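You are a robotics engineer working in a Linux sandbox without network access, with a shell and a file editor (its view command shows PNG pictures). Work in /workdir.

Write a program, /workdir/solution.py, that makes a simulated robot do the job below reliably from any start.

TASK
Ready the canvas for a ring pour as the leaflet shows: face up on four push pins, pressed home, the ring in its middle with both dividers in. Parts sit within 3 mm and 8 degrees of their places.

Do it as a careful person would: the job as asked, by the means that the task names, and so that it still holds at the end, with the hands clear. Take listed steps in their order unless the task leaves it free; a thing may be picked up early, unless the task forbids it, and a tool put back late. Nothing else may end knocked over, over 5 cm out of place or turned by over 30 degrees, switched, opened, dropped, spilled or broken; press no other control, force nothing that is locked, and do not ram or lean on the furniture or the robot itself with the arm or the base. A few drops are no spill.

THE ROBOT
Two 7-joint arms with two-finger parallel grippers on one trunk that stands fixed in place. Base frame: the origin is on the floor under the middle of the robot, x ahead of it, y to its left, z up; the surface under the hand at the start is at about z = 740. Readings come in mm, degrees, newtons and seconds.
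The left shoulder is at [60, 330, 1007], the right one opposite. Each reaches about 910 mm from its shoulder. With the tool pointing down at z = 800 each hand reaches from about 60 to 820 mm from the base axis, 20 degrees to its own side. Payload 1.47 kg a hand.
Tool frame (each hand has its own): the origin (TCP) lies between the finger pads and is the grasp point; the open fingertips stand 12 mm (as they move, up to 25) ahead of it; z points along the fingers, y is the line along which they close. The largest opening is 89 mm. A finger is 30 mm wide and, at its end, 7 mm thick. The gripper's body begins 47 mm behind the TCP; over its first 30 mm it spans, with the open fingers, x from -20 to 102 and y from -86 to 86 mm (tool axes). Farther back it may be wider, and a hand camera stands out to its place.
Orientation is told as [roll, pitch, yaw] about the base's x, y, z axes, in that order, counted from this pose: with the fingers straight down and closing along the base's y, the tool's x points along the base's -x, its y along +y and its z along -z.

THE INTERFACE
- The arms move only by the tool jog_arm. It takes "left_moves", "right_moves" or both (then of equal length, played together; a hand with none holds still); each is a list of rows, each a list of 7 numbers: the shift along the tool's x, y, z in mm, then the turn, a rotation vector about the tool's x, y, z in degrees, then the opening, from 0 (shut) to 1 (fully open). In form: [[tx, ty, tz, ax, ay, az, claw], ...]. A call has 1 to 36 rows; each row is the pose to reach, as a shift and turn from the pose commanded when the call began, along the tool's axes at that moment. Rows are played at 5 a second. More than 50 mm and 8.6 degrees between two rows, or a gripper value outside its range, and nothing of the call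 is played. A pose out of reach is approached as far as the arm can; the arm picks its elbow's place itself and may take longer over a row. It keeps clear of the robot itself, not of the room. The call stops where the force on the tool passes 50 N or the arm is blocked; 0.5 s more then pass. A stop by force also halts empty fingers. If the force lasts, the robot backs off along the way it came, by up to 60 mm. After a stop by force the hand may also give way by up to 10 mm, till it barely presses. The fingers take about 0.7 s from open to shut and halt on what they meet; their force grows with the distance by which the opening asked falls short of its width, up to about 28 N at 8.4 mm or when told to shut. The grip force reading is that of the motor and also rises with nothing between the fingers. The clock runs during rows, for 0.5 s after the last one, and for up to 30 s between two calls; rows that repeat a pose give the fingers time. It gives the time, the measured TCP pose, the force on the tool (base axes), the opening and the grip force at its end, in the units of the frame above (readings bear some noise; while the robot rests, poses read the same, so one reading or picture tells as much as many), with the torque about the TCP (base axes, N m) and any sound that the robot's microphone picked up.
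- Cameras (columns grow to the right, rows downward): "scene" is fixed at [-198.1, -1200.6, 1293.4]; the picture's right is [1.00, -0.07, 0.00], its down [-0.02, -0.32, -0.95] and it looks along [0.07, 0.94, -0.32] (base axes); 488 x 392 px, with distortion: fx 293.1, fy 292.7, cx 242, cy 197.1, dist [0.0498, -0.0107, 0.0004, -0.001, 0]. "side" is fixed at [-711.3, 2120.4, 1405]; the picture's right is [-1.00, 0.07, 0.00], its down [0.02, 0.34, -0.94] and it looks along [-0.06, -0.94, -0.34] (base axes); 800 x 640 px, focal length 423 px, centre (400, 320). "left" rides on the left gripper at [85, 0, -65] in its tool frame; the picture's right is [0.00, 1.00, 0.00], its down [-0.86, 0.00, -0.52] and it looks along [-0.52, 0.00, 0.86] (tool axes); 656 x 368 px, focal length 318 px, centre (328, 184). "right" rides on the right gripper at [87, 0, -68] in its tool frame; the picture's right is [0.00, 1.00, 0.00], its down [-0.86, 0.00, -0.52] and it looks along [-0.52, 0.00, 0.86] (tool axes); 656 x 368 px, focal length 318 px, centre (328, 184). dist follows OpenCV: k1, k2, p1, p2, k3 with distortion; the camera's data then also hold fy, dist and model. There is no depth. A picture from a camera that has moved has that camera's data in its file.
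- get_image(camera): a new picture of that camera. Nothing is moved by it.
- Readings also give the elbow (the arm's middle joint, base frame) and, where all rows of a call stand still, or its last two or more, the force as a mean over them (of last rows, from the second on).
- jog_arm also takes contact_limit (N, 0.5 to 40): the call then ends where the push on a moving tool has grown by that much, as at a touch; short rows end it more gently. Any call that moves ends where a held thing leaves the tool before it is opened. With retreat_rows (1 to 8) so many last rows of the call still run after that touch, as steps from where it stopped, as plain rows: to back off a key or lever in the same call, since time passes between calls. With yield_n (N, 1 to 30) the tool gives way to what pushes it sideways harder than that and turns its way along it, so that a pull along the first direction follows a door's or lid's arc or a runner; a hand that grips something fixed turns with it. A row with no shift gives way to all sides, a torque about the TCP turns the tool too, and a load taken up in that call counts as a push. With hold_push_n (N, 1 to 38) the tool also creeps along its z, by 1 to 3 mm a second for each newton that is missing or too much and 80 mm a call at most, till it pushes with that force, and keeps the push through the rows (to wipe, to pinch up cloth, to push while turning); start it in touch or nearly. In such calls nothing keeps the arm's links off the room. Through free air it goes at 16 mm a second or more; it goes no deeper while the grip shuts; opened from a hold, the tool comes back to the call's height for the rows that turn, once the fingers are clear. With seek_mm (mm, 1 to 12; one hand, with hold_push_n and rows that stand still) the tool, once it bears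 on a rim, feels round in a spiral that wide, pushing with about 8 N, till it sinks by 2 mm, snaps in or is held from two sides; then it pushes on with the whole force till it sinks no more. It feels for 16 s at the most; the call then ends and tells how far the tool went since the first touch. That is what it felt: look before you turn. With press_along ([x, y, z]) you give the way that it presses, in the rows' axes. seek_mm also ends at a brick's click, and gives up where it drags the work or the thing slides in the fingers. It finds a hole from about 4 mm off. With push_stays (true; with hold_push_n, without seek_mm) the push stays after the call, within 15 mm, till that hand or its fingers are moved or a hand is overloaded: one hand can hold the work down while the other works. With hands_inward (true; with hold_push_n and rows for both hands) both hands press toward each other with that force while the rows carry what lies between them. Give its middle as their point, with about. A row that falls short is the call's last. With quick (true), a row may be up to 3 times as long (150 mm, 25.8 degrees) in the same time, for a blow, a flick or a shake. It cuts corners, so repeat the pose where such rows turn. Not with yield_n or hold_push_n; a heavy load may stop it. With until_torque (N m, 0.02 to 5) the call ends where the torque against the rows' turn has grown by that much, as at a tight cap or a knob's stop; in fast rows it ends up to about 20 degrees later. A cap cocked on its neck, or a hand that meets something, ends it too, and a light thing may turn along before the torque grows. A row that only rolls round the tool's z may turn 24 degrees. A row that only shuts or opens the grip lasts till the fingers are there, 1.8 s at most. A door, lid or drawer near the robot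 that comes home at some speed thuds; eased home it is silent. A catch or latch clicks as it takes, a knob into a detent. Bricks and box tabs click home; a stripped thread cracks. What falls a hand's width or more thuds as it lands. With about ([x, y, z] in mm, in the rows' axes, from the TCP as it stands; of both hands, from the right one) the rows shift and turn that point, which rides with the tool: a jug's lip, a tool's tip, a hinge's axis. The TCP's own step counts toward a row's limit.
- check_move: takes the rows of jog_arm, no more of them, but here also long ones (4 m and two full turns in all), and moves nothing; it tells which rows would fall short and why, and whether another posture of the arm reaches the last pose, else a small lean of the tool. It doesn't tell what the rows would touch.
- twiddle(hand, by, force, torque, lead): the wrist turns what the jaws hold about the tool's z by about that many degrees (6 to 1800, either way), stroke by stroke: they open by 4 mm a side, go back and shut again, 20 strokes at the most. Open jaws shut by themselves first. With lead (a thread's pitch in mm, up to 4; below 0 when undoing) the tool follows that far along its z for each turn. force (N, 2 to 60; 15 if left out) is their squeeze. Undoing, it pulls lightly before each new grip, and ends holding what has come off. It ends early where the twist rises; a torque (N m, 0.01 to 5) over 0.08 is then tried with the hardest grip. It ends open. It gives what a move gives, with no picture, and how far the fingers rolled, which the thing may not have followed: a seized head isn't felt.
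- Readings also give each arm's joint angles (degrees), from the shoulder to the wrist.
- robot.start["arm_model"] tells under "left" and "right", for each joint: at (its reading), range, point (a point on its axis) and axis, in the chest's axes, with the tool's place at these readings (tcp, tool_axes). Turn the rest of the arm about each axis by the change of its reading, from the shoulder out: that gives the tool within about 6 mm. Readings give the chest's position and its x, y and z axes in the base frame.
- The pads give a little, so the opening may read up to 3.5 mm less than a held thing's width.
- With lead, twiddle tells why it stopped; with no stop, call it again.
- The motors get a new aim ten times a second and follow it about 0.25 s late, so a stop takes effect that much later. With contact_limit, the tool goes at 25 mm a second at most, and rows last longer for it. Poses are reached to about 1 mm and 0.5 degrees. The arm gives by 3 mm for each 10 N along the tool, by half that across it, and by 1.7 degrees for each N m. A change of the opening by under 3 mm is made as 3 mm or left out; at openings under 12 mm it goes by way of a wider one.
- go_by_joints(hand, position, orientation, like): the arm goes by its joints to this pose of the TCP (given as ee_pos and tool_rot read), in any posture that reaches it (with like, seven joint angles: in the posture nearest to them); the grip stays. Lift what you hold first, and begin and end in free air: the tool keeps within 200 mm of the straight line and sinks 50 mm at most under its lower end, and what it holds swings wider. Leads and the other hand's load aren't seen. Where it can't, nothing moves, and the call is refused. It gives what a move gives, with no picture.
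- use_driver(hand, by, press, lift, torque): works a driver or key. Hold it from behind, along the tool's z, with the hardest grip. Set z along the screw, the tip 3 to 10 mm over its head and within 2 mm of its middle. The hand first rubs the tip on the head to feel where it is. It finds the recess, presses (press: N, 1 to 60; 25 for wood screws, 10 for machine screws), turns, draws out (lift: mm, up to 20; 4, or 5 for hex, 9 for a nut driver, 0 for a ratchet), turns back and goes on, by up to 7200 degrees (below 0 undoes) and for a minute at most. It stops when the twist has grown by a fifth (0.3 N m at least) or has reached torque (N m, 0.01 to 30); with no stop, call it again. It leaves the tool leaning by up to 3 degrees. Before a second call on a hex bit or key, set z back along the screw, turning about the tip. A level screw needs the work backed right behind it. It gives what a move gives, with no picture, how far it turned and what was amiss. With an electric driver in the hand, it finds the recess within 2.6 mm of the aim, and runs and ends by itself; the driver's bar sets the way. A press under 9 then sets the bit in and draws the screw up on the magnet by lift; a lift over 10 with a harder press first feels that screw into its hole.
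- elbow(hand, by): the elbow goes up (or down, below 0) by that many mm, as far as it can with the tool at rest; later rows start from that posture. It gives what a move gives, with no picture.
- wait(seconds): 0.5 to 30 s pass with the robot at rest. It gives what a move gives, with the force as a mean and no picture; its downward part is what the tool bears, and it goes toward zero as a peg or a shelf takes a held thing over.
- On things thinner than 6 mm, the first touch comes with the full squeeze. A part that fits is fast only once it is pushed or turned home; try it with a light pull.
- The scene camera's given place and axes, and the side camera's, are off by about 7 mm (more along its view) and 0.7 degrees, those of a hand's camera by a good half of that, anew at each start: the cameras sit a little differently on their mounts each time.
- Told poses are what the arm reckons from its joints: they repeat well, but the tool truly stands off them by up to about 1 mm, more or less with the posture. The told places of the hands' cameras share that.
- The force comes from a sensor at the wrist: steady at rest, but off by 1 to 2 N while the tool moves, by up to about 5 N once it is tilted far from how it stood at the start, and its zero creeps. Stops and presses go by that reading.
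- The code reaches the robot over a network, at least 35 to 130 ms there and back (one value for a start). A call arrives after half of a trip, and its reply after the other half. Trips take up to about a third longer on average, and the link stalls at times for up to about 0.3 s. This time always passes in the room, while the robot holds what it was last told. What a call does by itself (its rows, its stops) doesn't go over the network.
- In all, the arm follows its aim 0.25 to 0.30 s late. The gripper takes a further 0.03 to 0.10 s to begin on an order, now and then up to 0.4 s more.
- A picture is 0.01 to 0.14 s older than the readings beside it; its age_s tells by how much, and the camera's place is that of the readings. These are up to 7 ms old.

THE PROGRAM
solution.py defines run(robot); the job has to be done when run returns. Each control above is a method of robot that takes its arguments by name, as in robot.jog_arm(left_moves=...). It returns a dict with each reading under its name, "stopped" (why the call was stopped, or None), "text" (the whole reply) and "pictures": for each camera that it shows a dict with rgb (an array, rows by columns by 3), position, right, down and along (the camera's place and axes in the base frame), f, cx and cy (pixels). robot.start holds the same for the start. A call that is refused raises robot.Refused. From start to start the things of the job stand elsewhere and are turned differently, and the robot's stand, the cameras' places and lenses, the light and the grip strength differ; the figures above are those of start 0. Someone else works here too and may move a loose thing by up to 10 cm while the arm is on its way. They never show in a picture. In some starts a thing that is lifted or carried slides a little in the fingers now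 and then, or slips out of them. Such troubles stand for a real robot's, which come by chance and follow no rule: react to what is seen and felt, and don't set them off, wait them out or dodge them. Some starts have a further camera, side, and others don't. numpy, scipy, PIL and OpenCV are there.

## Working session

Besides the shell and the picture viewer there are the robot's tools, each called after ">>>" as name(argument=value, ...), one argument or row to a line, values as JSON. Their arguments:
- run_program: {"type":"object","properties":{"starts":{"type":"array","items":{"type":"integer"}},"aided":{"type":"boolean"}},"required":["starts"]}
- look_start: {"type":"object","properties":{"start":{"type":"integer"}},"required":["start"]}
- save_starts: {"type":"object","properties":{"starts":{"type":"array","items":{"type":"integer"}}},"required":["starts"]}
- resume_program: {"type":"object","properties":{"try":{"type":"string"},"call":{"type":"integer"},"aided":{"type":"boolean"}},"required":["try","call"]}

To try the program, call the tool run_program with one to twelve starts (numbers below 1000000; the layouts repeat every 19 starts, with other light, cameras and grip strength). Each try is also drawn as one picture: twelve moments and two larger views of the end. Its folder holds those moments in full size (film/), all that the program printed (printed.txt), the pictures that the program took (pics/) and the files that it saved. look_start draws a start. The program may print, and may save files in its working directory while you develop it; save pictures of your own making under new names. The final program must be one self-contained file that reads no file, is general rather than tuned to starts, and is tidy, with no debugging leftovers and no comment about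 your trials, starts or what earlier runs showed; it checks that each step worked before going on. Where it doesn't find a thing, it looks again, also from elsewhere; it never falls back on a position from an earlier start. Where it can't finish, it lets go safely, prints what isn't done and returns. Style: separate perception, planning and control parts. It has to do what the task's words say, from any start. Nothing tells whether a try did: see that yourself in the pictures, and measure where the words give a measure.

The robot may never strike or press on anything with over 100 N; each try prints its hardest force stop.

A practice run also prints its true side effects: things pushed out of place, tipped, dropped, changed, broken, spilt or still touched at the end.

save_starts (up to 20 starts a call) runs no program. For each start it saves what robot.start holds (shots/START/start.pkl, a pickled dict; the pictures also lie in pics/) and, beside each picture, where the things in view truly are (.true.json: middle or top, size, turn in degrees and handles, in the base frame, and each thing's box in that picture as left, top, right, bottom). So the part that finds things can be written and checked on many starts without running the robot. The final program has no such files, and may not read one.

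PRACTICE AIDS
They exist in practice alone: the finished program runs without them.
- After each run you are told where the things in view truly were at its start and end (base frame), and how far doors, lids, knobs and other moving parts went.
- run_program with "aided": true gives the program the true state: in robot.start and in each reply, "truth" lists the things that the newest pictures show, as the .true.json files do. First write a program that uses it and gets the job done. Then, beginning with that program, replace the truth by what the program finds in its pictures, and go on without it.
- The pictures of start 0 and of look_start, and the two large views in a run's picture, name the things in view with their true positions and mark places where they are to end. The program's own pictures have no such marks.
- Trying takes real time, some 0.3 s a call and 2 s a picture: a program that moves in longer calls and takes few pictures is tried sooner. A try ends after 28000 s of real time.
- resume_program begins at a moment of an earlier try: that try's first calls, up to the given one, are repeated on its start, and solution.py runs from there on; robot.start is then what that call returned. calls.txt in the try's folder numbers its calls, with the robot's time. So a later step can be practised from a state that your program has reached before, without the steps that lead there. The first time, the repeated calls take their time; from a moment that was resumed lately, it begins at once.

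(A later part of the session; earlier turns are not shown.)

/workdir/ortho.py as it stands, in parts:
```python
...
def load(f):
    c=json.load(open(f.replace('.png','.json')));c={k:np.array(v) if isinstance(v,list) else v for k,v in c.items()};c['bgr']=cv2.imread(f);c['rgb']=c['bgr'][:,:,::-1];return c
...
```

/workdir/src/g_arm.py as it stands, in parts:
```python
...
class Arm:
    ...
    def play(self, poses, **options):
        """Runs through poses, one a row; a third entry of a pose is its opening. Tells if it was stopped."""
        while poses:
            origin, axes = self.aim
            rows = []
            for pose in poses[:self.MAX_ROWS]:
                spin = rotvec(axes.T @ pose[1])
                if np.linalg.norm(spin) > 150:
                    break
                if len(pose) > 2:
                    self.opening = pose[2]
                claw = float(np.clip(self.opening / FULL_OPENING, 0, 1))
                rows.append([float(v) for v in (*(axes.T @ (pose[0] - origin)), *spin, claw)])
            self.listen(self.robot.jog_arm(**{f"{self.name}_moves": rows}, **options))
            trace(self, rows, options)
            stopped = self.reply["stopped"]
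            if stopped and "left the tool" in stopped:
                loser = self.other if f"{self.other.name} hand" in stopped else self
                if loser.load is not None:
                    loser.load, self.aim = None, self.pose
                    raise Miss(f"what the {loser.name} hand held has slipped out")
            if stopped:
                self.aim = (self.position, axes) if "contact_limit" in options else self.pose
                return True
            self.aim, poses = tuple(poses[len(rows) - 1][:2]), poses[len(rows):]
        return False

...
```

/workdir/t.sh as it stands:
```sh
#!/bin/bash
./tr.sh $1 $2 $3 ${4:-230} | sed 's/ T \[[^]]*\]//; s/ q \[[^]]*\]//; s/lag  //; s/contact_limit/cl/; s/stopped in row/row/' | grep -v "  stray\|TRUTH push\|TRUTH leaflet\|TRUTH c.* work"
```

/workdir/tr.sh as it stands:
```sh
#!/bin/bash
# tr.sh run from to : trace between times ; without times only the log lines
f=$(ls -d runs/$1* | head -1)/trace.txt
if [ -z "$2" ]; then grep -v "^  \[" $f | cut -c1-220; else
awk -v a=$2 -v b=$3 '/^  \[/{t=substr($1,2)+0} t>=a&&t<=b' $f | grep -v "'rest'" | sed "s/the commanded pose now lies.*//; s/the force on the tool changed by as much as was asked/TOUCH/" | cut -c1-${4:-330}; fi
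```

>>> run_program(
  starts=[39,40,41,42,43,44,45,46,47,48,49,50],
  aided=true,
)

```text
start 39: the program ran to its end; ended at 1443 s after 883 calls; force stops 0; side effects: none; picture: runs/023_start39/film.png
truly, at the start (base frame, mm): primed canvas middle [472.0, 90.0, 755.0], turned -90.0 degrees; pouring ring middle [340.0, -152.0, 769.0], turned -13.0 degrees; pink divider middle [513.0, -100.0, 776.0], turned 0.0 degrees; teal divider middle [513.0, -170.0, 776.0], turned 0.0 degrees; push pin middle [319.0, 229.0, 755.0], turned 107.0 degrees; push pin middle [471.0, -40.0, 755.0], turned 115.0 degrees; push pin middle [382.0, 414.0, 755.0], turned -150.0 degrees; canvas work board middle [450.0, 90.0, 751.0], turned -90.0 degrees; leaflet middle [766.0, 52.0, 873.0], turned -100.0 degrees
truly, at the end (base frame, mm): primed canvas middle [468.0, 81.0, 778.0], turned -89.0 degrees; pouring ring middle [468.0, 82.0, 810.0], turned -3.0 degrees; pink divider middle [468.0, 81.0, 818.0], turned -93.0 degrees; teal divider middle [469.0, 82.0, 818.0], turned -3.0 degrees; push pin middle [383.0, -6.0, 762.0], turned 80.0 degrees; teal mailer left inner wall middle [435.0, -581.0, 741.0], turned to 0.0 degrees (shut 90.0, open 0.0); teal mailer left wall top middle [435.0, -615.0, 741.0], turned to 0.0 degrees (shut 90.0, open 0.0); teal mailer left outer wall middle [435.0, -650.0, 741.0], turned to -0.0 degrees (shut 90.0, open 0.0)
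truly, parts that move: teal mailer left inner wall turns from 90 (shut) to 0 (open) degrees: 0 at the start, 0 to 0 on the way, 0 at the end; teal mailer left wall top turns from 90 (shut) to 0 (open) degrees: 0 at the start, 0 to 0 on the way, 0 at the end; teal mailer left outer wall turns from 90 (shut) to 0 (open) degrees: -0 at the start, -0 to -0 on the way, -0 at the end

start 40: the program ran to its end; ended at 2002 s after 1172 calls; force stops 0; side effects: none; picture: runs/023_start40/film.png
truly, at the start (base frame, mm): primed canvas middle [472.0, 40.0, 755.0], turned -90.0 degrees; pouring ring middle [364.0, -225.0, 769.0], turned 98.0 degrees; pink divider middle [513.0, -150.0, 776.0], turned 0.0 degrees; teal divider middle [513.0, -220.0, 776.0], turned 0.0 degrees; push pin middle [535.0, 197.0, 755.0], turned 20.0 degrees; push pin middle [433.0, 385.0, 755.0], turned 95.0 degrees; push pin middle [294.0, 116.0, 755.0], turned 167.0 degrees; push pin middle [340.0, 59.0, 755.0], turned -112.0 degrees; canvas work board middle [450.0, 40.0, 751.0], turned -90.0 degrees; leaflet middle [757.0, 36.0, 873.0], turned -81.0 degrees
truly, at the end (base frame, mm): primed canvas middle [465.0, 44.0, 777.0], turned -112.0 degrees; pouring ring middle [466.0, 42.0, 809.0], turned 67.0 degrees; pink divider middle [466.0, 43.0, 818.0], turned -113.0 degrees; teal divider middle [529.0, 73.0, 787.0], turned -64.0 degrees; push pin middle [417.0, 156.0, 762.0], turned -134.0 degrees; push pin middle [353.0, -4.0, 762.0], turned 164.0 degrees; push pin middle [577.0, 92.0, 762.0], turned -31.0 degrees; push pin middle [513.0, -68.0, 762.0], turned -149.0 degrees; teal mailer left inner wall middle [435.0, -631.0, 741.0], turned to 0.0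 degrees (shut 90.0, open 0.0); teal mailer left wall top middle [435.0, -665.0, 741.0], turned to 0.0 degrees (shut 90.0, open 0.0); teal mailer left outer wall middle [435.0, -700.0, 741.0], turned to -0.0 degrees (shut 90.0, open 0.0)
truly, parts that move: teal mailer left inner wall turns from 90 (shut) to 0 (open) degrees: 0 at the start, 0 to 0 on the way, 0 at the end; teal mailer left outer wall turns from 90 (shut) to 0 (open) degrees: -0 at the start, -0 to -0 on the way, -0 at the end; teal mailer left front ear turns from 90 (shut) to 0 (open) degrees: -0 at the start, -0 to -0 on the way, -0 at the end; teal mailer left wall top turns from 90 (shut) to 0 (open) degrees: 0 at the start, 0 to 0 on the way, 0 at the end
not done putting the teal divider in the fingers missed the teal divider's edges

start 41: the program ran to its end; ended at 1307 s after 840 calls; force stops 0; side effects: none; picture: runs/023_start41/film.png
truly, at the start (base frame, mm): primed canvas middle [465.0, -21.0, 755.0], turned -89.0 degrees; pouring ring middle [459.0, -337.0, 769.0], turned -6.0 degrees; pink divider middle [507.0, -211.0, 776.0], turned 1.0 degrees; teal divider middle [508.0, -281.0, 776.0], turned 1.0 degrees; push pin middle [351.0, 307.0, 755.0], turned 118.0 degrees; push pin middle [388.0, 200.0, 755.0], turned -148.0 degrees; push pin middle [453.0, 331.0, 755.0], turned 37.0 degrees; push pin middle [445.0, 286.0, 755.0], turned 62.0 degrees; canvas work board middle [443.0, -21.0, 751.0], turned -89.0 degrees; leaflet middle [733.0, 117.0, 873.0], turned -90.0 degrees
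truly, at the end (base frame, mm): primed canvas middle [460.0, -27.0, 777.0], turned -149.0 degrees; pouring ring middle [460.0, -28.0, 809.0], turned 30.0 degrees; pink divider middle [460.0, -28.0, 817.0], turned 120.0 degrees; teal divider middle [460.0, -28.0, 817.0], turned 30.0 degrees; push pin middle [431.0, -146.0, 762.0], turned 65.0 degrees; push pin middle [341.0, 2.0, 762.0], turned 45.0 degrees; teal mailer left inner wall middle [435.0, -631.0, 741.0], turned to 0.0 degrees (shut 90.0, open 0.0); teal mailer left wall top middle [435.0, -665.0, 741.0], turned to 0.0 degrees (shut 90.0, open 0.0); teal mailer left outer wall middle [435.0, -700.0, 741.0], turned to -0.0 degrees (shut 90.0, open 0.0); teal mailer left front ear middle [349.0, -710.0, 741.0], turned to -0.0 degrees (shut 90.0, open 0.0); teal mailer left back ear middle [522.0, -710.0, 741.0], turned to 0.0 degrees (shut 90.0, open 0.0)
truly, parts that move: teal mailer left inner wall turns from 90 (shut) to 0 (open) degrees: 0 at the start, 0 to 0 on the way, 0 at the end; teal mailer left wall top turns from 90 (shut) to 0 (open) degrees: 0 at the start, 0 to 0 on the way, 0 at the end; teal mailer left outer wall turns from 90 (shut) to 0 (open) degrees: -0 at the start, -0 to -0 on the way, -0 at the end; teal mailer left front ear turns from 90 (shut) to 0 (open) degrees: -0 at the start, -0 to -0 on the way, -0 at the end; teal mailer left back ear turns from 90 (shut) to 0 (open) degrees: 0 at the start, 0 to 0 on the way, 0 at the end; teal mailer left lid wing turns from 90 (shut) to 0 (open) degrees: 0 at the start, 0 to 0 on the way, 0 at the end

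start 42: the program ran to its end; ended at 1470 s after 891 calls; force stops 0; side effects: none; picture: runs/023_start42/film.png
truly, at the start (base frame, mm): primed canvas middle [465.0, 82.0, 755.0], turned -91.0 degrees; pouring ring middle [324.0, -160.0, 769.0], turned -170.0 degrees; pink divider middle [504.0, -109.0, 776.0], turned -1.0 degrees; teal divider middle [503.0, -179.0, 776.0], turned -1.0 degrees; push pin middle [330.0, 342.0, 755.0], turned -109.0 degrees; push pin middle [320.0, 47.0, 755.0], turned -107.0 degrees; push pin middle [496.0, 407.0, 755.0], turned -154.0 degrees; push pin middle [327.0, 107.0, 755.0], turned 109.0 degrees; canvas work board middle [443.0, 82.0, 751.0], turned -91.0 degrees; leaflet middle [763.0, 104.0, 873.0], turned -93.0 degrees
truly, at the end (base frame, mm): primed canvas middle [456.0, 75.0, 777.0], turned -91.0 degrees; pouring ring middle [456.0, 76.0, 809.0], turned 177.0 degrees; pink divider middle [456.0, 76.0, 818.0], turned -93.0 degrees; teal divider middle [456.0, 76.0, 818.0], turned -3.0 degrees; push pin middle [368.0, -10.0, 762.0], turned 100.0 degrees; teal mailer left inner wall middle [435.0, -581.0, 741.0], turned to 0.0 degrees (shut 90.0, open 0.0); teal mailer left wall top middle [435.0, -615.0, 741.0], turned to 0.0 degrees (shut 90.0, open 0.0); teal mailer left outer wall middle [435.0, -650.0, 741.0], turned to -0.0 degrees (shut 90.0, open 0.0); teal mailer left front ear middle [348.0, -660.0, 741.0], turned to -0.0 degrees (shut 90.0, open 0.0)
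truly, parts that move: teal mailer left inner wall turns from 90 (shut) to 0 (open) degrees: 0 at the start, 0 to 0 on the way, 0 at the end; teal mailer left wall top turns from 90 (shut) to 0 (open) degrees: 0 at the start, 0 to 0 on the way, 0 at the end; teal mailer left outer wall turns from 90 (shut) to 0 (open) degrees: -0 at the start, -0 to -0 on the way, -0 at the end; teal mailer left front ear turns from 90 (shut) to 0 (open) degrees: -0 at the start, -0 to -0 on the way, -0 at the end

start 43: the program ran to its end; ended at 1267 s after 811 calls; force stops 0; side effects: none; picture: runs/023_start43/film.png
truly, at the start (base frame, mm): primed canvas middle [472.0, -60.0, 755.0], turned -90.0 degrees; pouring ring middle [433.0, -279.0, 769.0], turned -152.0 degrees; pink divider middle [513.0, -250.0, 776.0], turned 0.0 degrees; teal divider middle [513.0, -320.0, 776.0], turned 0.0 degrees; push pin middle [603.0, 62.0, 755.0], turned -30.0 degrees; push pin middle [475.0, 273.0, 755.0], turned 117.0 degrees; push pin middle [468.0, 98.0, 755.0], turned 83.0 degrees; push pin middle [586.0, 163.0, 755.0], turned 173.0 degrees; canvas work board middle [450.0, -60.0, 751.0], turned -90.0 degrees; leaflet middle [758.0, -10.0, 873.0], turned -84.0 degrees
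truly, at the end (base frame, mm): primed canvas middle [467.0, -69.0, 777.0], turned -89.0 degrees; pouring ring middle [467.0, -67.0, 809.0], turned -176.0 degrees; pink divider middle [467.0, -66.0, 818.0], turned -86.0 degrees; teal divider middle [555.0, -209.0, 756.0], turned -135.0 degrees; push pin middle [551.0, 19.0, 762.0], turned 81.0 degrees; push pin middle [383.0, -157.0, 762.0], turned 12.0 degrees; teal mailer left inner wall middle [435.0, -731.0, 741.0], turned to 0.0 degrees (shut 90.0, open 0.0); teal mailer left wall top middle [435.0, -765.0, 741.0], turned to 0.0 degrees (shut 90.0, open 0.0); teal mailer left outer wall middle [435.0, -800.0, 741.0], turned to -0.0 degrees (shut 90.0, open 0.0)
truly, parts that move: teal mailer left inner wall turns from 90 (shut) to 0 (open) degrees: 0 at the start, 0 to 0 on the way, 0 at the end; teal mailer left wall top turns from 90 (shut) to 0 (open) degrees: 0 at the start, 0 to 0 on the way, 0 at the end; teal mailer left outer wall turns from 90 (shut) to 0 (open) degrees: -0 at the start, -0 to -0 on the way, -0 at the end
not done putting the teal divider in there is no room to lay a divider down

start 44: the program ran to its end; ended at 1034 s after 650 calls; force stops 2, the hardest at 50 N; side effects: pour canvas on the floor; pour pin0 on the floor; pour pin1 on the floor; pour pin2 on the floor; pour pin3 on the floor; picture: runs/023_start44/film.png
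truly, at the start (base frame, mm): primed canvas middle [516.0, -128.0, 755.0], turned -89.0 degrees; pouring ring middle [558.0, -478.0, 769.0], turned -179.0 degrees; pink divider middle [559.0, -317.0, 776.0], turned 1.0 degrees; teal divider middle [560.0, -387.0, 776.0], turned 1.0 degrees; push pin middle [589.0, 187.0, 755.0], turned 90.0 degrees; push pin middle [502.0, 190.0, 755.0], turned 115.0 degrees; push pin middle [367.0, 22.0, 755.0], turned -139.0 degrees; push pin middle [380.0, 87.0, 755.0], turned -127.0 degrees; canvas work board middle [494.0, -128.0, 751.0], turned -89.0 degrees; leaflet middle [803.0, -101.0, 873.0], turned -96.0 degrees
truly, at the end (base frame, mm): primed canvas middle [417.0, -137.0, 32.0], turned 169.0 degrees; pouring ring middle [558.0, -478.0, 769.0], turned -179.0 degrees; pink divider middle [559.0, -317.0, 776.0], turned 1.0 degrees; teal divider middle [560.0, -387.0, 776.0], turned 1.0 degrees; push pin middle [519.0, -70.0, 16.0], turned -13.0 degrees; push pin middle [316.0, -205.0, 16.0], turned 51.0 degrees; push pin middle [350.0, -36.0, 16.0], turned 1.0 degrees; push pin middle [485.0, -239.0, 16.0], turned -24.0 degrees; teal mailer left inner wall middle [485.0, -781.0, 741.0], turned to 0.0 degrees (shut 90.0, open 0.0); teal mailer left wall top middle [485.0, -815.0, 741.0], turned to 0.0 degrees (shut 90.0, open 0.0); teal mailer left front ear middle [399.0, -860.0, 741.0], turned to -0.0 degrees (shut 90.0, open 0.0); teal mailer left outer wall middle [485.0, -850.0, 741.0], turned to -0.0 degrees (shut 90.0, open 0.0)
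truly, parts that move: teal mailer left inner wall turns from 90 (shut) to 0 (open) degrees: 0 at the start, 0 to 0 on the way, 0 at the end; teal mailer left wall top turns from 90 (shut) to 0 (open) degrees: 0 at the start, 0 to 0 on the way, 0 at the end; teal mailer left front ear turns from 90 (shut) to 0 (open) degrees: -0 at the start, -0 to -0 on the way, -0 at the end; teal mailer left outer wall turns from 90 (shut) to 0 (open) degrees: -0 at the start, -0 to -0 on the way, -0 at the end
not done turning the canvas face up the canvas wasn't found

start 45: the program ran to its end; ended at 1282 s after 819 calls; force stops 0; side effects: none; picture: runs/023_start45/film.png
truly, at the start (base frame, mm): primed canvas middle [470.0, 2.0, 755.0], turned -90.0 degrees; pouring ring middle [345.0, -175.0, 769.0], turned 160.0 degrees; pink divider middle [510.0, -188.0, 776.0], turned 0.0 degrees; teal divider middle [510.0, -258.0, 776.0], turned 0.0 degrees; push pin middle [573.0, 167.0, 755.0], turned -126.0 degrees; push pin middle [540.0, 174.0, 755.0], turned -86.0 degrees; canvas work board middle [448.0, 2.0, 751.0], turned -90.0 degrees; leaflet middle [760.0, -21.0, 873.0], turned -96.0 degrees
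truly, at the end (base frame, mm): primed canvas middle [462.0, -9.0, 777.0], turned -91.0 degrees; pouring ring middle [462.0, -10.0, 809.0], turned 180.0 degrees; pink divider middle [462.0, -10.0, 818.0], turned 90.0 degrees; teal divider middle [462.0, -11.0, 818.0], turned 0.0 degrees; push pin middle [375.0, -95.0, 762.0], turned 99.0 degrees; teal mailer left inner wall middle [435.0, -681.0, 741.0], turned to 0.0 degrees (shut 90.0, open 0.0); teal mailer left wall top middle [435.0, -715.0, 741.0], turned to 0.0 degrees (shut 90.0, open 0.0)
truly, parts that move: teal mailer left inner wall turns from 90 (shut) to 0 (open) degrees: 0 at the start, 0 to 0 on the way, 0 at the end; teal mailer left wall top turns from 90 (shut) to 0 (open) degrees: 0 at the start, 0 to 0 on the way, 0 at the end

start 46: the program ran to its end; ended at 1578 s after 854 calls; force stops 0; side effects: none; picture: runs/023_start46/film.png
truly, at the start (base frame, mm): primed canvas middle [414.0, -71.0, 755.0], turned -90.0 degrees; pouring ring middle [303.0, -319.0, 769.0], turned 34.0 degrees; pink divider middle [454.0, -261.0, 776.0], turned 0.0 degrees; teal divider middle [454.0, -331.0, 776.0], turned 0.0 degrees; push pin middle [450.0, 275.0, 755.0], turned 11.0 degrees; push pin middle [261.0, 25.0, 755.0], turned -88.0 degrees; push pin middle [273.0, 203.0, 755.0], turned 98.0 degrees; push pin middle [345.0, 270.0, 755.0], turned 85.0 degrees; canvas work board middle [392.0, -71.0, 751.0], turned -90.0 degrees; leaflet middle [719.0, -52.0, 873.0], turned -92.0 degrees
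truly, at the end (base frame, mm): primed canvas middle [404.0, -75.0, 777.0], turned 163.0 degrees; pouring ring middle [404.0, -76.0, 809.0], turned 72.0 degrees; pink divider middle [546.0, -194.0, 747.0], turned -149.0 degrees; teal divider middle [454.0, -331.0, 776.0], turned 0.0 degrees; push pin middle [512.0, -18.0, 762.0], turned -6.0 degrees; push pin middle [461.0, -183.0, 762.0], turned -28.0 degrees; push pin middle [347.0, 32.0, 762.0], turned -26.0 degrees; push pin middle [296.0, -133.0, 762.0], turned -31.0 degrees; teal mailer left inner wall middle [385.0, -731.0, 741.0], turned to 0.0 degrees (shut 90.0, open 0.0); teal mailer left wall top middle [385.0, -765.0, 741.0], turned to 0.0 degrees (shut 90.0, open 0.0); teal mailer left outer wall middle [385.0, -800.0, 741.0], turned to -0.0 degrees (shut 90.0, open 0.0)
truly, parts that move: teal mailer left inner wall turns from 90 (shut) to 0 (open) degrees: 0 at the start, 0 to 0 on the way, 0 at the end; teal mailer left wall top turns from 90 (shut) to 0 (open) degrees: 0 at the start, 0 to 0 on the way, 0 at the end; teal mailer left outer wall turns from 90 (shut) to 0 (open) degrees: -0 at the start, -0 to -0 on the way, -0 at the end; teal mailer left front ear turns from 90 (shut) to 0 (open) degrees: -0 at the start, -0 to -0 on the way, -0 at the end
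not done putting the pink divider in the left hand didn't reach its aim

start 47: the program ran to its end; ended at 1669 s after 1013 calls; force stops 0; side effects: none; picture: runs/023_start47/film.png
truly, at the start (base frame, mm): primed canvas middle [513.0, -3.0, 755.0], turned -90.0 degrees; pouring ring middle [535.0, -325.0, 769.0], turned -54.0 degrees; pink divider middle [554.0, -192.0, 776.0], turned 0.0 degrees; teal divider middle [554.0, -262.0, 776.0], turned 0.0 degrees; push pin middle [586.0, 188.0, 755.0], turned 61.0 degrees; push pin middle [554.0, 302.0, 755.0], turned -5.0 degrees; push pin middle [588.0, 150.0, 755.0], turned 35.0 degrees; push pin middle [402.0, 192.0, 755.0], turned 109.0 degrees; canvas work board middle [491.0, -3.0, 751.0], turned -90.0 degrees; leaflet middle [812.0, -39.0, 873.0], turned -78.0 degrees
truly, at the end (base frame, mm): primed canvas middle [509.0, -3.0, 777.0], turned -133.0 degrees; pouring ring middle [508.0, -4.0, 809.0], turned -44.0 degrees; pink divider middle [509.0, -5.0, 818.0], turned 46.0 degrees; teal divider middle [509.0, -5.0, 818.0], turned -44.0 degrees; push pin middle [513.0, -125.0, 762.0], turned 58.0 degrees; push pin middle [505.0, 119.0, 762.0], turned 35.0 degrees; push pin middle [387.0, -7.0, 762.0], turned 36.0 degrees; push pin middle [631.0, 1.0, 762.0], turned -97.0 degrees; teal mailer left inner wall middle [485.0, -681.0, 741.0], turned to 0.0 degrees (shut 90.0, open 0.0); teal mailer left wall top middle [485.0, -715.0, 741.0], turned to 0.0 degrees (shut 90.0, open 0.0)
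truly, parts that move: teal mailer left inner wall turns from 90 (shut) to 0 (open) degrees: 0 at the start, 0 to 0 on the way, 0 at the end; teal mailer left wall top turns from 90 (shut) to 0 (open) degrees: 0 at the start, 0 to 0 on the way, 0 at the end; teal mailer left outer wall turns from 90 (shut) to 0 (open) degrees: -0 at the start, -0 to -0 on the way, -0 at the end; teal mailer left back ear turns from 90 (shut) to 0 (open) degrees: 0 at the start, 0 to 0 on the way, 0 at the end; teal mailer left front ear turns from 90 (shut) to 0 (open) degrees: -0 at the start, -0 to -0 on the way, -0 at the end

start 48: the program ran to its end; ended at 1083 s after 672 calls; force stops 0; side effects: none; picture: runs/023_start48/film.png
truly, at the start (base frame, mm): primed canvas middle [466.0, -101.0, 755.0], turned -90.0 degrees; pouring ring middle [415.0, -373.0, 769.0], turned -166.0 degrees; pink divider middle [507.0, -290.0, 776.0], turned 0.0 degrees; teal divider middle [507.0, -360.0, 776.0], turned 0.0 degrees; push pin middle [445.0, 35.0, 755.0], turned 158.0 degrees; push pin middle [538.0, 140.0, 755.0], turned -31.0 degrees; push pin middle [506.0, 78.0, 755.0], turned 176.0 degrees; push pin middle [303.0, 44.0, 755.0], turned 103.0 degrees; canvas work board middle [444.0, -101.0, 751.0], turned -90.0 degrees
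truly, at the end (base frame, mm): primed canvas middle [456.0, -101.0, 777.0], turned -150.0 degrees; pouring ring middle [456.0, -102.0, 809.0], turned -149.0 degrees; pink divider middle [455.0, -101.0, 818.0], turned -59.0 degrees; teal divider middle [456.0, -102.0, 818.0], turned 31.0 degrees; push pin middle [424.0, -219.0, 762.0], turned -72.0 degrees; push pin middle [339.0, -69.0, 762.0], turned 19.0 degrees; teal mailer left inner wall middle [435.0, -781.0, 741.0], turned to 0.0 degrees (shut 90.0, open 0.0); teal mailer left wall top middle [435.0, -815.0, 741.0], turned to 0.0 degrees (shut 90.0, open 0.0)
truly, parts that move: teal mailer left inner wall turns from 90 (shut) to 0 (open) degrees: 0 at the start, 0 to 0 on the way, 0 at the end; teal mailer left wall top turns from 90 (shut) to 0 (open) degrees: 0 at the start, 0 to 0 on the way, 0 at the end

start 49: the program ran to its end; ended at 1649 s after 971 calls; force stops 0; side effects: none; picture: runs/023_start49/film.png
truly, at the start (base frame, mm): primed canvas middle [463.0, -163.0, 755.0], turned -90.0 degrees; pouring ring middle [324.0, -420.0, 769.0], turned 25.0 degrees; pink divider middle [502.0, -353.0, 776.0], turned 0.0 degrees; teal divider middle [502.0, -423.0, 776.0], turned 0.0 degrees; push pin middle [317.0, -36.0, 755.0], turned 137.0 degrees; push pin middle [401.0, -16.0, 755.0], turned 25.0 degrees; push pin middle [470.0, -16.0, 755.0], turned -38.0 degrees; push pin middle [506.0, 68.0, 755.0], turned 110.0 degrees; canvas work board middle [441.0, -163.0, 751.0], turned -90.0 degrees; leaflet middle [747.0, -178.0, 873.0], turned -87.0 degrees
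truly, at the end (base frame, mm): primed canvas middle [450.0, -141.0, 777.0], turned -84.0 degrees; pouring ring middle [566.0, -253.0, 774.0], turned 10.0 degrees; pink divider middle [509.0, -230.0, 787.0], turned 178.0 degrees; teal divider middle [502.0, -423.0, 776.0], turned 0.0 degrees; push pin middle [527.0, -47.0, 762.0], turned -114.0 degrees; push pin middle [373.0, -235.0, 762.0], turned 85.0 degrees; teal mailer left inner wall middle [435.0, -781.0, 741.0], turned to 0.0 degrees (shut 90.0, open 0.0); teal mailer left wall top middle [435.0, -815.0, 741.0], turned to 0.0 degrees (shut 90.0, open 0.0); teal mailer left outer wall middle [435.0, -850.0, 741.0], turned to -0.0 degrees (shut 90.0, open 0.0); teal mailer left front ear middle [349.0, -860.0, 741.0], turned to -0.0 degrees (shut 90.0, open 0.0); teal mailer left back ear middle [522.0, -860.0, 741.0], turned to 0.0 degrees (shut 90.0, open 0.0)
truly, parts that move: teal mailer left inner wall turns from 90 (shut) to 0 (open) degrees: 0 at the start, 0 to 0 on the way, 0 at the end; teal mailer left wall top turns from 90 (shut) to 0 (open) degrees: 0 at the start, 0 to 0 on the way, 0 at the end; teal mailer left outer wall turns from 90 (shut) to 0 (open) degrees: -0 at the start, -0 to -0 on the way, -0 at the end; teal mailer left front ear turns from 90 (shut) to 0 (open) degrees: -0 at the start, -0 to -0 on the way, -0 at the end; teal mailer left back ear turns from 90 (shut) to 0 (open) degrees: 0 at the start, 0 to 0 on the way, 0 at the end
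not done putting the pink divider in the left hand didn't reach its aim

start 50: the program ran to its end; ended at 2250 s after 1294 calls; force stops 0; side effects: none; picture: runs/023_start50/film.png
truly, at the start (base frame, mm): primed canvas middle [422.0, -10.0, 755.0], turned -90.0 degrees; pouring ring middle [337.0, -295.0, 769.0], turned -119.0 degrees; pink divider middle [463.0, -200.0, 776.0], turned 0.0 degrees; teal divider middle [463.0, -270.0, 776.0], turned 0.0 degrees; push pin middle [276.0, -43.0, 755.0], turned 116.0 degrees; push pin middle [335.0, 191.0, 755.0], turned -124.0 degrees; push pin middle [523.0, 259.0, 755.0], turned 113.0 degrees; push pin middle [480.0, 234.0, 755.0], turned -23.0 degrees; canvas work board middle [400.0, -10.0, 751.0], turned -90.0 degrees; leaflet middle [698.0, -84.0, 873.0], turned -94.0 degrees
truly, at the end (base frame, mm): primed canvas middle [420.0, -46.0, 777.0], turned -94.0 degrees; pouring ring middle [468.0, 3.0, 809.0], turned -94.0 degrees; pink divider middle [469.0, 3.0, 818.0], turned 86.0 degrees; teal divider middle [470.0, -86.0, 787.0], turned -1.0 degrees; push pin middle [500.0, -139.0, 762.0], turned 97.0 degrees; push pin middle [328.0, -126.0, 762.0], turned 75.0 degrees; push pin middle [340.0, 46.0, 762.0], turned 76.0 degrees; push pin middle [512.0, 33.0, 762.0], turned 76.0 degrees; teal mailer left inner wall middle [385.0, -681.0, 741.0], turned to 0.0 degrees (shut 90.0, open 0.0); teal mailer left wall top middle [385.0, -715.0, 741.0], turned to 0.0 degrees (shut 90.0, open 0.0); teal mailer left outer wall middle [385.0, -750.0, 741.0], turned to -0.0 degrees (shut 90.0, open 0.0)
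truly, parts that move: teal mailer left inner wall turns from 90 (shut) to 0 (open) degrees: 0 at the start, 0 to 0 on the way, 0 at the end; teal mailer left outer wall turns from 90 (shut) to 0 (open) degrees: -0 at the start, -0 to -0 on the way, -0 at the end; teal mailer left wall top turns from 90 (shut) to 0 (open) degrees: 0 at the start, 0 to 0 on the way, 0 at the end
not done putting the teal divider in the fingers missed the teal divider's edges
```

```bash
cd /workdir; python sm.py 023 | sed 's/ hand held has slipped out/ SLIP/g; s/fingers missed/fm/g; s/ divider//g' | cut -c1-700; grep -c BUG runs/023*/trace.txt | grep -v ":0"
```

```text
023_start39 1443s ring 1.0 -4 z 778 810 818 818 tilt 180 0 yaw 176 86 
    502 *Pin | 553 *Pin | 681 *Body [471,86,755] y-89 t0 | 812 *Ring [-126,-232,769] y-13 t0 | 920 *pink [43,-207,763] y0 t90 | 1020 *pink [0,1,818] y-89 t0 | 1142 right hand didn't reach its aim | 1334 *teal [45,-253,776] y0 t1
023_start40 2002s ring 2.2 -1 z 777 809 818 787 tilt 180 0 yaw 179 48 
    137 left SLIP | 191 *Pin | 223 a pin has been moved | 415 *Pin | 477 pin has slid in fingers | 897 *Body [448,3,777] y-114 t180 | 1125 *teal [-48,-120,747] y64 t90 | 1242 fm teal's edges | 1300 fm teal's edges | 1395 left SLIP | 1458 *teal [46,-95,787] y67 t90 | 1520 left SLIP | 1586 left SLIP | 1703 fm teal's edges | 1765 fm teal's edges | 1867 left SLIP | 1924 fm teal's edges | 1985 fm teal's edges | NOT DONE putting the teal in the fm the teal's edges
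023_start41 1307s ring 1.0 -1 z 777 809 817 817 tilt 180 0 yaw 89 179 
    201 *Pin | 280 *Pin | 793 *Body [426,-44,840] y-144 t125 | 882 *Ring [-28,-84,809] y32 t0 | 1009 *pink [19,-67,816] y32 t0 | 1071 *pink [-40,69,787] y-156 t90
023_start42 1470s ring 1.0 -2 z 777 809 818 818 tilt 180 0 yaw 178 88 
    161 pin has slid in fingers | 260 *Pin | 310 a pin has been moved | 361 *Pin | 813 *Body [458,91,755] y-91 t0 | 946 *Ring [-120,-209,769] y-172 t0 | 999 *Ring [-120,-208,769] y-173 t0 | 1125 *pink [1,2,816] y-70 t3 | 1207 *pink [2,2,816] y-69 t0 | 1359 *teal [47,-253,776] y-1 t0
023_start43 1267s ring 2.0 3 z 777 809 818 756 tilt 180 0 yaw 3 134 
    142 pin has slid in fingers | 535 left SLIP | 796 *pink [46,-180,776] y0 t0 | 854 right SLIP | 976 *teal [119,-180,747] y-97 t90 | 1027 fm teal's edges | 1092 *teal [105,-147,747] y-171 t90 | 1150 right SLIP | 1200 there is no room to lay a down | 1207 there is no room to lay a down | 1214 there is no room to lay a down | 1221 there is no room to lay a down | 1228 there is no room to lay a down | 1235 there is no room to lay a down | 1242 there is no room to lay a down | 1249 there is no room to lay a down | NOT DONE putting the teal in there is no room to lay a down
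023_start44 1034s ring 369.0 12 z 32 769 776 776 tilt 180 0 yaw 12 12 
    233 *Pin | 282 *Pin | 535 left SLIP | 678 *Body [504,-21,762] y-88 t4 | 742 right SLIP | 796 *Body [505,-19,762] y-88 t4 | 918 left hand didn't reach its aim | 933 left SLIP | 963 canvas wasn't found | 982 canvas wasn't found | 1001 canvas wasn't found | 1020 canvas wasn't found | NOT DONE turning the canvas face up the canvas wasn't found
023_start45 1282s ring 1.0 1 z 777 809 818 818 tilt 180 0 yaw 1 91 
    489 *Pin | 530 *Pin | 764 *Ring [-7,-9,809] y180 t0 | 870 *pink [-47,72,788] y-149 t90 | 937 *pink [8,71,788] y-152 t90 | 1120 *teal [48,-249,776] y0 t0 | 1173 *teal [49,-247,776] y0 t3
023_start46 1578s ring 1.0 -1 z 777 809 747 776 tilt 180 0 yaw 48 17 
    86 canvas couldn't be measured | 232 *Pin | 436 *Pin | 794 *Body [351,-54,845] y163 t109 | 932 *pink [169,-120,745] y-146 t86 | 1016 left hand didn't reach its aim | 1070 left hand didn't reach its aim | 1124 left hand didn't reach its aim | 1180 left hand didn't reach its aim | 1234 left hand didn't reach its aim | 1289 left hand didn't reach its aim | 1343 left hand didn't reach its aim | 1398 left hand didn't reach its aim | 1452 left hand didn't reach its aim | 1507 left hand didn't reach its aim | 1562 left hand didn't reach its aim | NOT DONE putting the pink in the left hand didn't reach its aim
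023_start47 1669s ring 1.4 -1 z 777 809 818 818 tilt 180 0 yaw 179 89 
    272 *Pin | 464 *Pin | 762 *Body [480,-26,836] y-133 t132 | 850 *Ring [-12,-326,769] y-51 t0 | 900 *Ring [-27,-217,769] y-53 t0 | 1019 *pink [-77,120,747] y-29 t90 | 1091 *pink [-77,109,747] y-36 t90 | 1152 fm pink's edges | 1465 teal wasn't seen in its grooves | 1543 *teal [1,-1,818] y-43 t0
023_start48 1083s ring 1.0 1 z 777 809 818 818 tilt 180 0 yaw 91 1 
    169 *Pin | 330 *Pin | 778 *Body [415,-119,777] y-151 t180
023_start49 1649s ring 161.2 4 z 777 774 787 776 tilt 180 90 yaw 82 84 
    122 a pin has been moved | 372 pin has slid in fingers | 758 right SLIP | 826 *pink [-2,0,818] y-2 t0 | 1004 there is no room to grip pink | 1205 there is no room to grip pink | 1308 left hand didn't reach its aim | 1355 left hand didn't reach its aim | 1402 left hand didn't reach its aim | 1448 left hand didn't reach its aim | 1495 left hand didn't reach its aim | 1541 left hand didn't reach its aim | 1588 left hand didn't reach its aim | 1635 left hand didn't reach its aim | NOT DONE putting the pink in the left hand didn't reach its aim
023_start50 2250s ring 68.6 0 z 777 809 818 787 tilt 180 0 yaw 0 93 
    136 *Pin | 229 *Pin | 704 left SLIP | 772 *Ring [-60,-224,769] y-119 t0 | 883 right SLIP | 950 *pink [-24,-131,747] y99 t90 | 1073 *pink [-48,37,787] y130 t90 | 1292 *teal [146,-108,747] y172 t90 | 1365 left SLIP | 1427 fm teal's edges | 1488 fm teal's edges | 1583 fm teal's edges | 1645 fm teal's edges | 1807 canvas is no longer where it was seen | 1986 there is no room to grip teal | 2054 *teal [41,-39,787] y-2 t90 | 2110 left SLIP | 2172 left SLIP | 2233 fm teal's edges | NOT DONE putting the teal in the fm the teal's edges
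```

```bash
cd /workdir && ./t.sh 023_start44 794 936 200 | grep -v "TRUTH p[oi]\|TRUTH t" | tail -52
```

```text
canvas False 0.7726627588272095 [507.   -18.35 764.  ] 0.9314621327871472 0.5416666666666666
  [818.1] r n19  at [507.7, -103.6, 950.1] [0.3, 0.1, 91.2] F [0.0, 0.6, 1.5] w 29.7 0.0 
  [819.7] r n5  at [507.8, -103.9, 823.9] [0.0, -0.1, 91.3] F [-0.1, 0.6, 1.5] w 29.7 0.1 
  [823.0] r n19 {'cl': 2.0} at [507.9, -104.2, 790.7] [0.0, -0.1, 91.2] F [-0.2, 0.3, 2.0] w 29.7 0.1 row 13 (right 
  [826.0] r n25 {'hold_push_n': 10.0} at [508.6, -132.5, 788.8] [0.0, -0.5, 91.3] F [-1.3, 0.3, 9.0] w 29.7 0.4 stops so far: 1, the hardest
  [827.4] r n4  at [508.4, -133.0, 834.1] [-0.1, -0.5, 91.3] F [0.1, 0.7, 1.5] w 29.7 0.1 stops so far: 1, the hardest at 50 N
  [829.3] r n6  at [508.6, -132.3, 950.0] [-0.1, -0.5, 91.3] F [-0.3, 0.5, 1.4] w 29.7 0.0 stops so far: 1, the hardest at 50 N
  [833.7] r n19  at [476.6, -128.0, 1074.4] [-0.2, 31.0, -179.9] F [-0.3, 0.6, 1.2] w 88.8 0.0 stops so far: 1, the hardest at 50 N
canvas False 0.8300462961196899 [510.58 -41.16 764.  ] 0.7067338632589001 0.8888888888888888
  [839.4] r n19  at [512.1, -126.5, 950.1] [-0.1, -0.1, 90.7] F [0.0, 0.8, 1.4] w 29.7 0.0 stops so far: 1, the hardest at 50 N
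  [841.0] r n5  at [512.1, -127.1, 824.0] [-0.1, -0.1, 90.7] F [-0.1, 0.8, 1.4] w 29.7 0.1 stops so far: 1, the hardest at 50 N
  [844.5] r n19 {'cl': 2.0} at [512.3, -127.1, 789.1] [-0.1, -0.1, 90.7] F [-0.1, 0.7, 0.9] w 29.7 0.0 stops so far: 1, the ha
  [845.7] r n21 {'hold_push_n': 10.0} at [512.8, -126.4, 788.8] [-0.1, -0.1, 90.7] F [0.1, 0.8, 1.8] w 30.0 0.2 stops so far: 2, the hardes
  [847.1] r n4  at [512.8, -126.3, 833.6] [-0.2, -0.2, 90.7] F [-0.1, 0.5, 1.5] w 29.7 0.1 stops so far: 2, the hardest at 50 N
  [849.0] r n6  at [512.5, -126.5, 950.5] [-0.2, -0.1, 90.7] F [-0.2, 0.7, 1.8] w 29.7 0.1 stops so far: 2, the hardest at 50 N
  [853.4] r n19  at [477.3, -128.0, 1074.3] [-0.2, 31.1, 179.9] F [-0.1, 0.2, 1.1] w 88.8 0.1 stops so far: 2, the hardest at 50 N
canvas False 0.8278707265853882 [510.59 -41.19 764.  ] 0.7202477220631618 0.875
  [859.1] r n19  at [511.6, -126.9, 950.3] [-0.4, -0.1, 90.7] F [-0.2, 0.7, 1.5] w 29.7 0.1 stops so far: 2, the hardest at 50 N
  [860.7] r n5  at [512.0, -126.6, 824.1] [0.0, 0.0, 90.7] F [-0.2, 0.5, 1.6] w 29.7 0.0 stops so far: 2, the hardest at 50 N
  [864.3] r n19 {'cl': 2.0} at [512.3, -127.0, 788.7] [0.0, 0.0, 90.7] F [-1.5, 0.1, 7.1] w 29.7 0.0 stops so far: 2, the hard
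  [869.1] r n21 {'hold_push_n': 10.0} at [508.0, -211.0, 771.0] [-0.1, -0.1, 90.8] F [-2.5, 4.4, 9.4] w 30.3 1.7 stops so far: 2, the har
  [870.6] r n4  at [507.8, -213.9, 811.8] [-0.1, 0.0, 90.7] F [-0.2, 0.9, 0.9] w 29.7 0.1 stops so far: 2, the hardest at 50 N
  [872.6] r n7  at [507.6, -213.3, 946.1] [-0.1, 0.0, 90.7] F [-0.1, 0.5, 1.3] w 29.7 0.0 stops so far: 2, the hardest at 50 N
  [877.0] r n19  at [477.2, -130.2, 1070.7] [-0.1, 30.8, 179.8] F [-0.2, 0.7, 1.1] w 88.5 0.1 stops so far: 2, the hardest at 50 N
canvas False 0.8128984570503235 [525.41 -60.84 764.  ] -7.617067290259869 0.8888888888888888
  [880.5] r n7  at [513.8, -149.5, 875.4] [0.0, 0.1, 172.3] F [-0.1, 0.9, 1.6] w 88.5 0.1 stops so far: 2, the hardest at 50 N
  [881.5] r n2  at [513.5, -149.2, 820.7] [0.0, 0.1, 172.3] F [-0.1, 1.0, 1.3] w 88.5 0.1 stops so far: 2, the hardest at 50 N
frame [524.85 -60.97 764.  ] -7.619624199886261 0.4166666666666667
  [883.7] r n2  at [514.0, -147.5, 806.2] [0.0, 0.1, 172.3] F [-0.1, 0.9, 1.2] w 48.3 0.1 stops so far: 2, the hardest at 50 N
  [884.5] r n1  at [514.4, -146.1, 797.7] [0.0, 0.1, 172.3] F [-0.2, 0.8, 1.3] w 48.3 0.0 stops so far: 2, the hardest at 50 N
  [886.8] r n8 {'cl': 4.0} at [513.0, -147.3, 775.9] [0.0, 0.1, 172.3] F [-0.1, 0.9, 0.9] w 48.3 0.0 stops so far: 2, the hardest
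  [888.6] r n4  at [513.1, -147.7, 776.1] [0.0, -0.3, 172.3] F [-0.6, 0.6, 2.0] w 29.1 27.6 stops so far: 2, the hardest at 50 N
  [890.0] r n4  at [514.1, -147.8, 806.6] [0.2, -0.3, 172.3] F [-0.2, 0.8, -0.4] w 29.1 27.8 stops so far: 2, the hardest at 50 N
  [892.5] r n9  at [505.9, -214.9, 803.7] [-15.1, -0.2, -179.6] F [-0.1, 0.9, -0.5] w 29.1 28.2 stops so far: 2, the hardest at 50 N
  [896.3] l n16  at [504.6, 26.0, 999.6] [74.8, -0.2, -179.6] F [0.8, 0.3, -0.2] w 56.4 0.0 stops so far: 2, the hardest at 50 N
  [898.1] l n6  at [503.9, 26.1, 846.2] [74.8, -0.2, -179.5] F [0.4, 0.7, 0.0] w 56.4 0.1 stops so far: 2, the hardest at 50 N
  [900.9] l n11 {'cl': 5.0} at [503.7, -22.0, 833.5] [74.8, -0.2, -179.5] F [0.4, 0.3, -0.1] w 56.4 0.0 stops so far: 2, the
  [902.8] l n4  at [503.8, -21.9, 833.4] [74.8, -0.1, -179.5] F [0.7, 0.4, -0.1] w 18.0 27.7 stops so far: 2, the hardest at 50 N
  [904.4] r n4  at [507.2, -215.5, 803.9] [-15.1, -0.3, -179.5] F [-0.1, 0.8, 1.2] w 43.5 0.0 stops so far: 2, the hardest at 50 N
  [906.0] r n5  at [507.0, -231.4, 862.0] [-15.1, -0.3, -179.6] F [0.2, 0.7, 1.1] w 43.5 0.1 stops so far: 2, the hardest at 50 N
  [907.7] r n5  at [507.0, -230.7, 946.0] [-15.1, -0.3, -179.6] F [0.4, 0.9, 0.9] w 43.5 0.0 stops so far: 2, the hardest at 50 N
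  [910.9] r n13  at [379.0, -559.8, 1056.0] [-0.2, 9.9, 179.9] F [-0.3, 0.9, 1.1] w 43.5 0.1 stops so far: 2, the hardest at 50 N
  [917.0] l n36  at [474.7, -70.7, 972.2] [-3.9, -0.3, -152.1] F [0.6, 0.2, -1.5] w 18.0 27.6 stops so far: 2, the hardest at 50 N
  [917.8] l n36  at [475.3, -69.3, 972.4] [-3.9, -0.3, -151.0] F [0.6, 0.0, -1.6] w 18.0 28.1 stops so far: 2, the hardest at 50 N
MISS the left hand didn't reach its aim
   TRUTH primed canvas [471.0, -63.0, 864.0] 125.0 94 [762.0, 967.0]
  [922.8] r n6  at [378.6, -561.4, 1052.6] [-0.2, 9.8, 179.9] F [-0.2, 0.7, 1.0] w 43.5 0.1 stops so far: 2, the hardest at 50 N
  [924.3] r n4  at [378.6, -561.4, 1052.7] [-0.1, 9.9, 180.0] F [-0.1, 0.6, 1.1] w 43.5 0.1 stops so far: 2, the hardest at 50 N
  [931.5] l n33  at [497.7, -43.6, 875.2] [-26.6, 48.4, 54.2] F [3.2, 1.4, 7.9] w 42.3 27.8 stops so far: 2, the hardest at 50 N
  [933.3] l n20  at [500.6, -39.2, 847.2] [-59.1, 32.1, 17.2] F [0.5, 0.7, 0.5] w 0.0 20.2 stops so far: 2, the hardest at 50 N | stop
MISS what the left hand held has slipped out
   TRUTH primed canvas [382.0, -58.0, 834.0] 166.0 134 [737.0, 931.0]
```

```bash
cd /workdir && ./tr.sh 023_start44 894 918 600 | grep " l n" | sed 's/F \[.*q \[/q [/; s/stops so far: 2, the hardest at 50 N//' | cut -c1-420; echo; grep -n "stops so far: [12]" runs/023_start44/trace.txt | awk -F'stops so far: ' '{k=substr($2,1,1); if(!(k in s)){s[k]=1; print}}' | cut -c1-700; echo; ./tr.sh 023_start48 760 790 300 | grep " l n" | sed 's/F \[.*q \[/q [/' | cut -c1-200 | head; python - <<'EOF'
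import pickle
s=pickle.load(open('/workdir/shots/0/start.pkl','rb'));print(s['arm_model']['left']['range'])
EOF
```

```text
  [896.3] l n16  at [504.6, 26.0, 999.6] [74.8, -0.2, -179.6] q [118, -39, -93, 128, 57, 37, -30] lag  
  [898.1] l n6  at [503.9, 26.1, 846.2] [74.8, -0.2, -179.5] q [131, -58, -111, 126, 54, 27, -47] lag  
  [900.9] l n11 {'contact_limit': 5.0} at [503.7, -22.0, 833.5] [74.8, -0.2, -179.5] q [139, -63, -111, 123, 57, 21, -50] lag  
  [902.8] l n4  at [503.8, -21.9, 833.4] [74.8, -0.1, -179.5] q [139, -64, -111, 123, 57, 21, -51] lag  
  [917.0] l n36  at [474.7, -70.7, 972.2] [-3.9, -0.3, -152.1] q [175, -57, -93, 79, -56, 96, 102] lag  
  [917.8] l n36  at [475.3, -69.3, 972.4] [-3.9, -0.3, -151.0] q [174, -57, -93, 79, -55, 96, 103] lag  

615:  [826.0] r n25 {'hold_push_n': 10.0} at [508.6, -132.5, 788.8] [0.0, -0.5, 91.3] F [-1.3, 0.3, 9.0] T [-0.17, 0.1, 0.03] w 29.7 0.4 q [-9, 23, 34, 123, -20, 38, 126] lag  stops so far: 1, the hardest at 50 N | stopped in row 13 (right hand): the force on the tool passed its limit at 50 N (the readings are from after the stop); the commanded pose is now the measured one
624:  [845.7] r n21 {'hold_push_n': 10.0} at [512.8, -126.4, 788.8] [-0.1, -0.1, 90.7] F [0.1, 0.8, 1.8] T [-0.1, 0.01, -0.01] w 30.0 0.2 q [-9, 25, 34, 121, -22, 39, 129] lag  stops so far: 2, the hardest at 50 N | stopped in row 3 (right hand): the force on the tool passed its limit at 50 N (the readings are from after the stop); the commanded pose is now the measured one

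  [773.7] l n36  at [421.9, -84.6, 972.3] [-15.4, -0.5, -113.3] q [51, 28, -7, 76, 9, 89, 109] lag  
  [777.6] l n36  at [473.7, -86.3, 945.7] [-38.7, 0.0, -50.4] q [41, 33, -13, 79, 43, 86, 147] lag  heard: thud
  [782.7] l n6  at [474.0, -85.1, 944.3] [-38.7, 0.0, -50.5] q [40, 33, -13, 80, 43, 86, 147] lag  
  [784.2] l n4  at [474.0, -85.1, 944.3] [-38.7, 0.0, -50.5] q [40, 33, -13, 79, 43, 86, 147] lag  
  [785.7] l n4  at [495.2, -67.6, 979.4] [-38.6, 0.0, -50.5] q [37, 34, -14, 72, 42, 93, 149] lag  
[[-175.0, 175.0], [-116.0, 118.0], [-175.0, 175.0], [-3.0, 181.0], [-175.0, 175.0], [-95.0, 178.0], [-175.0, 175.0]]
```

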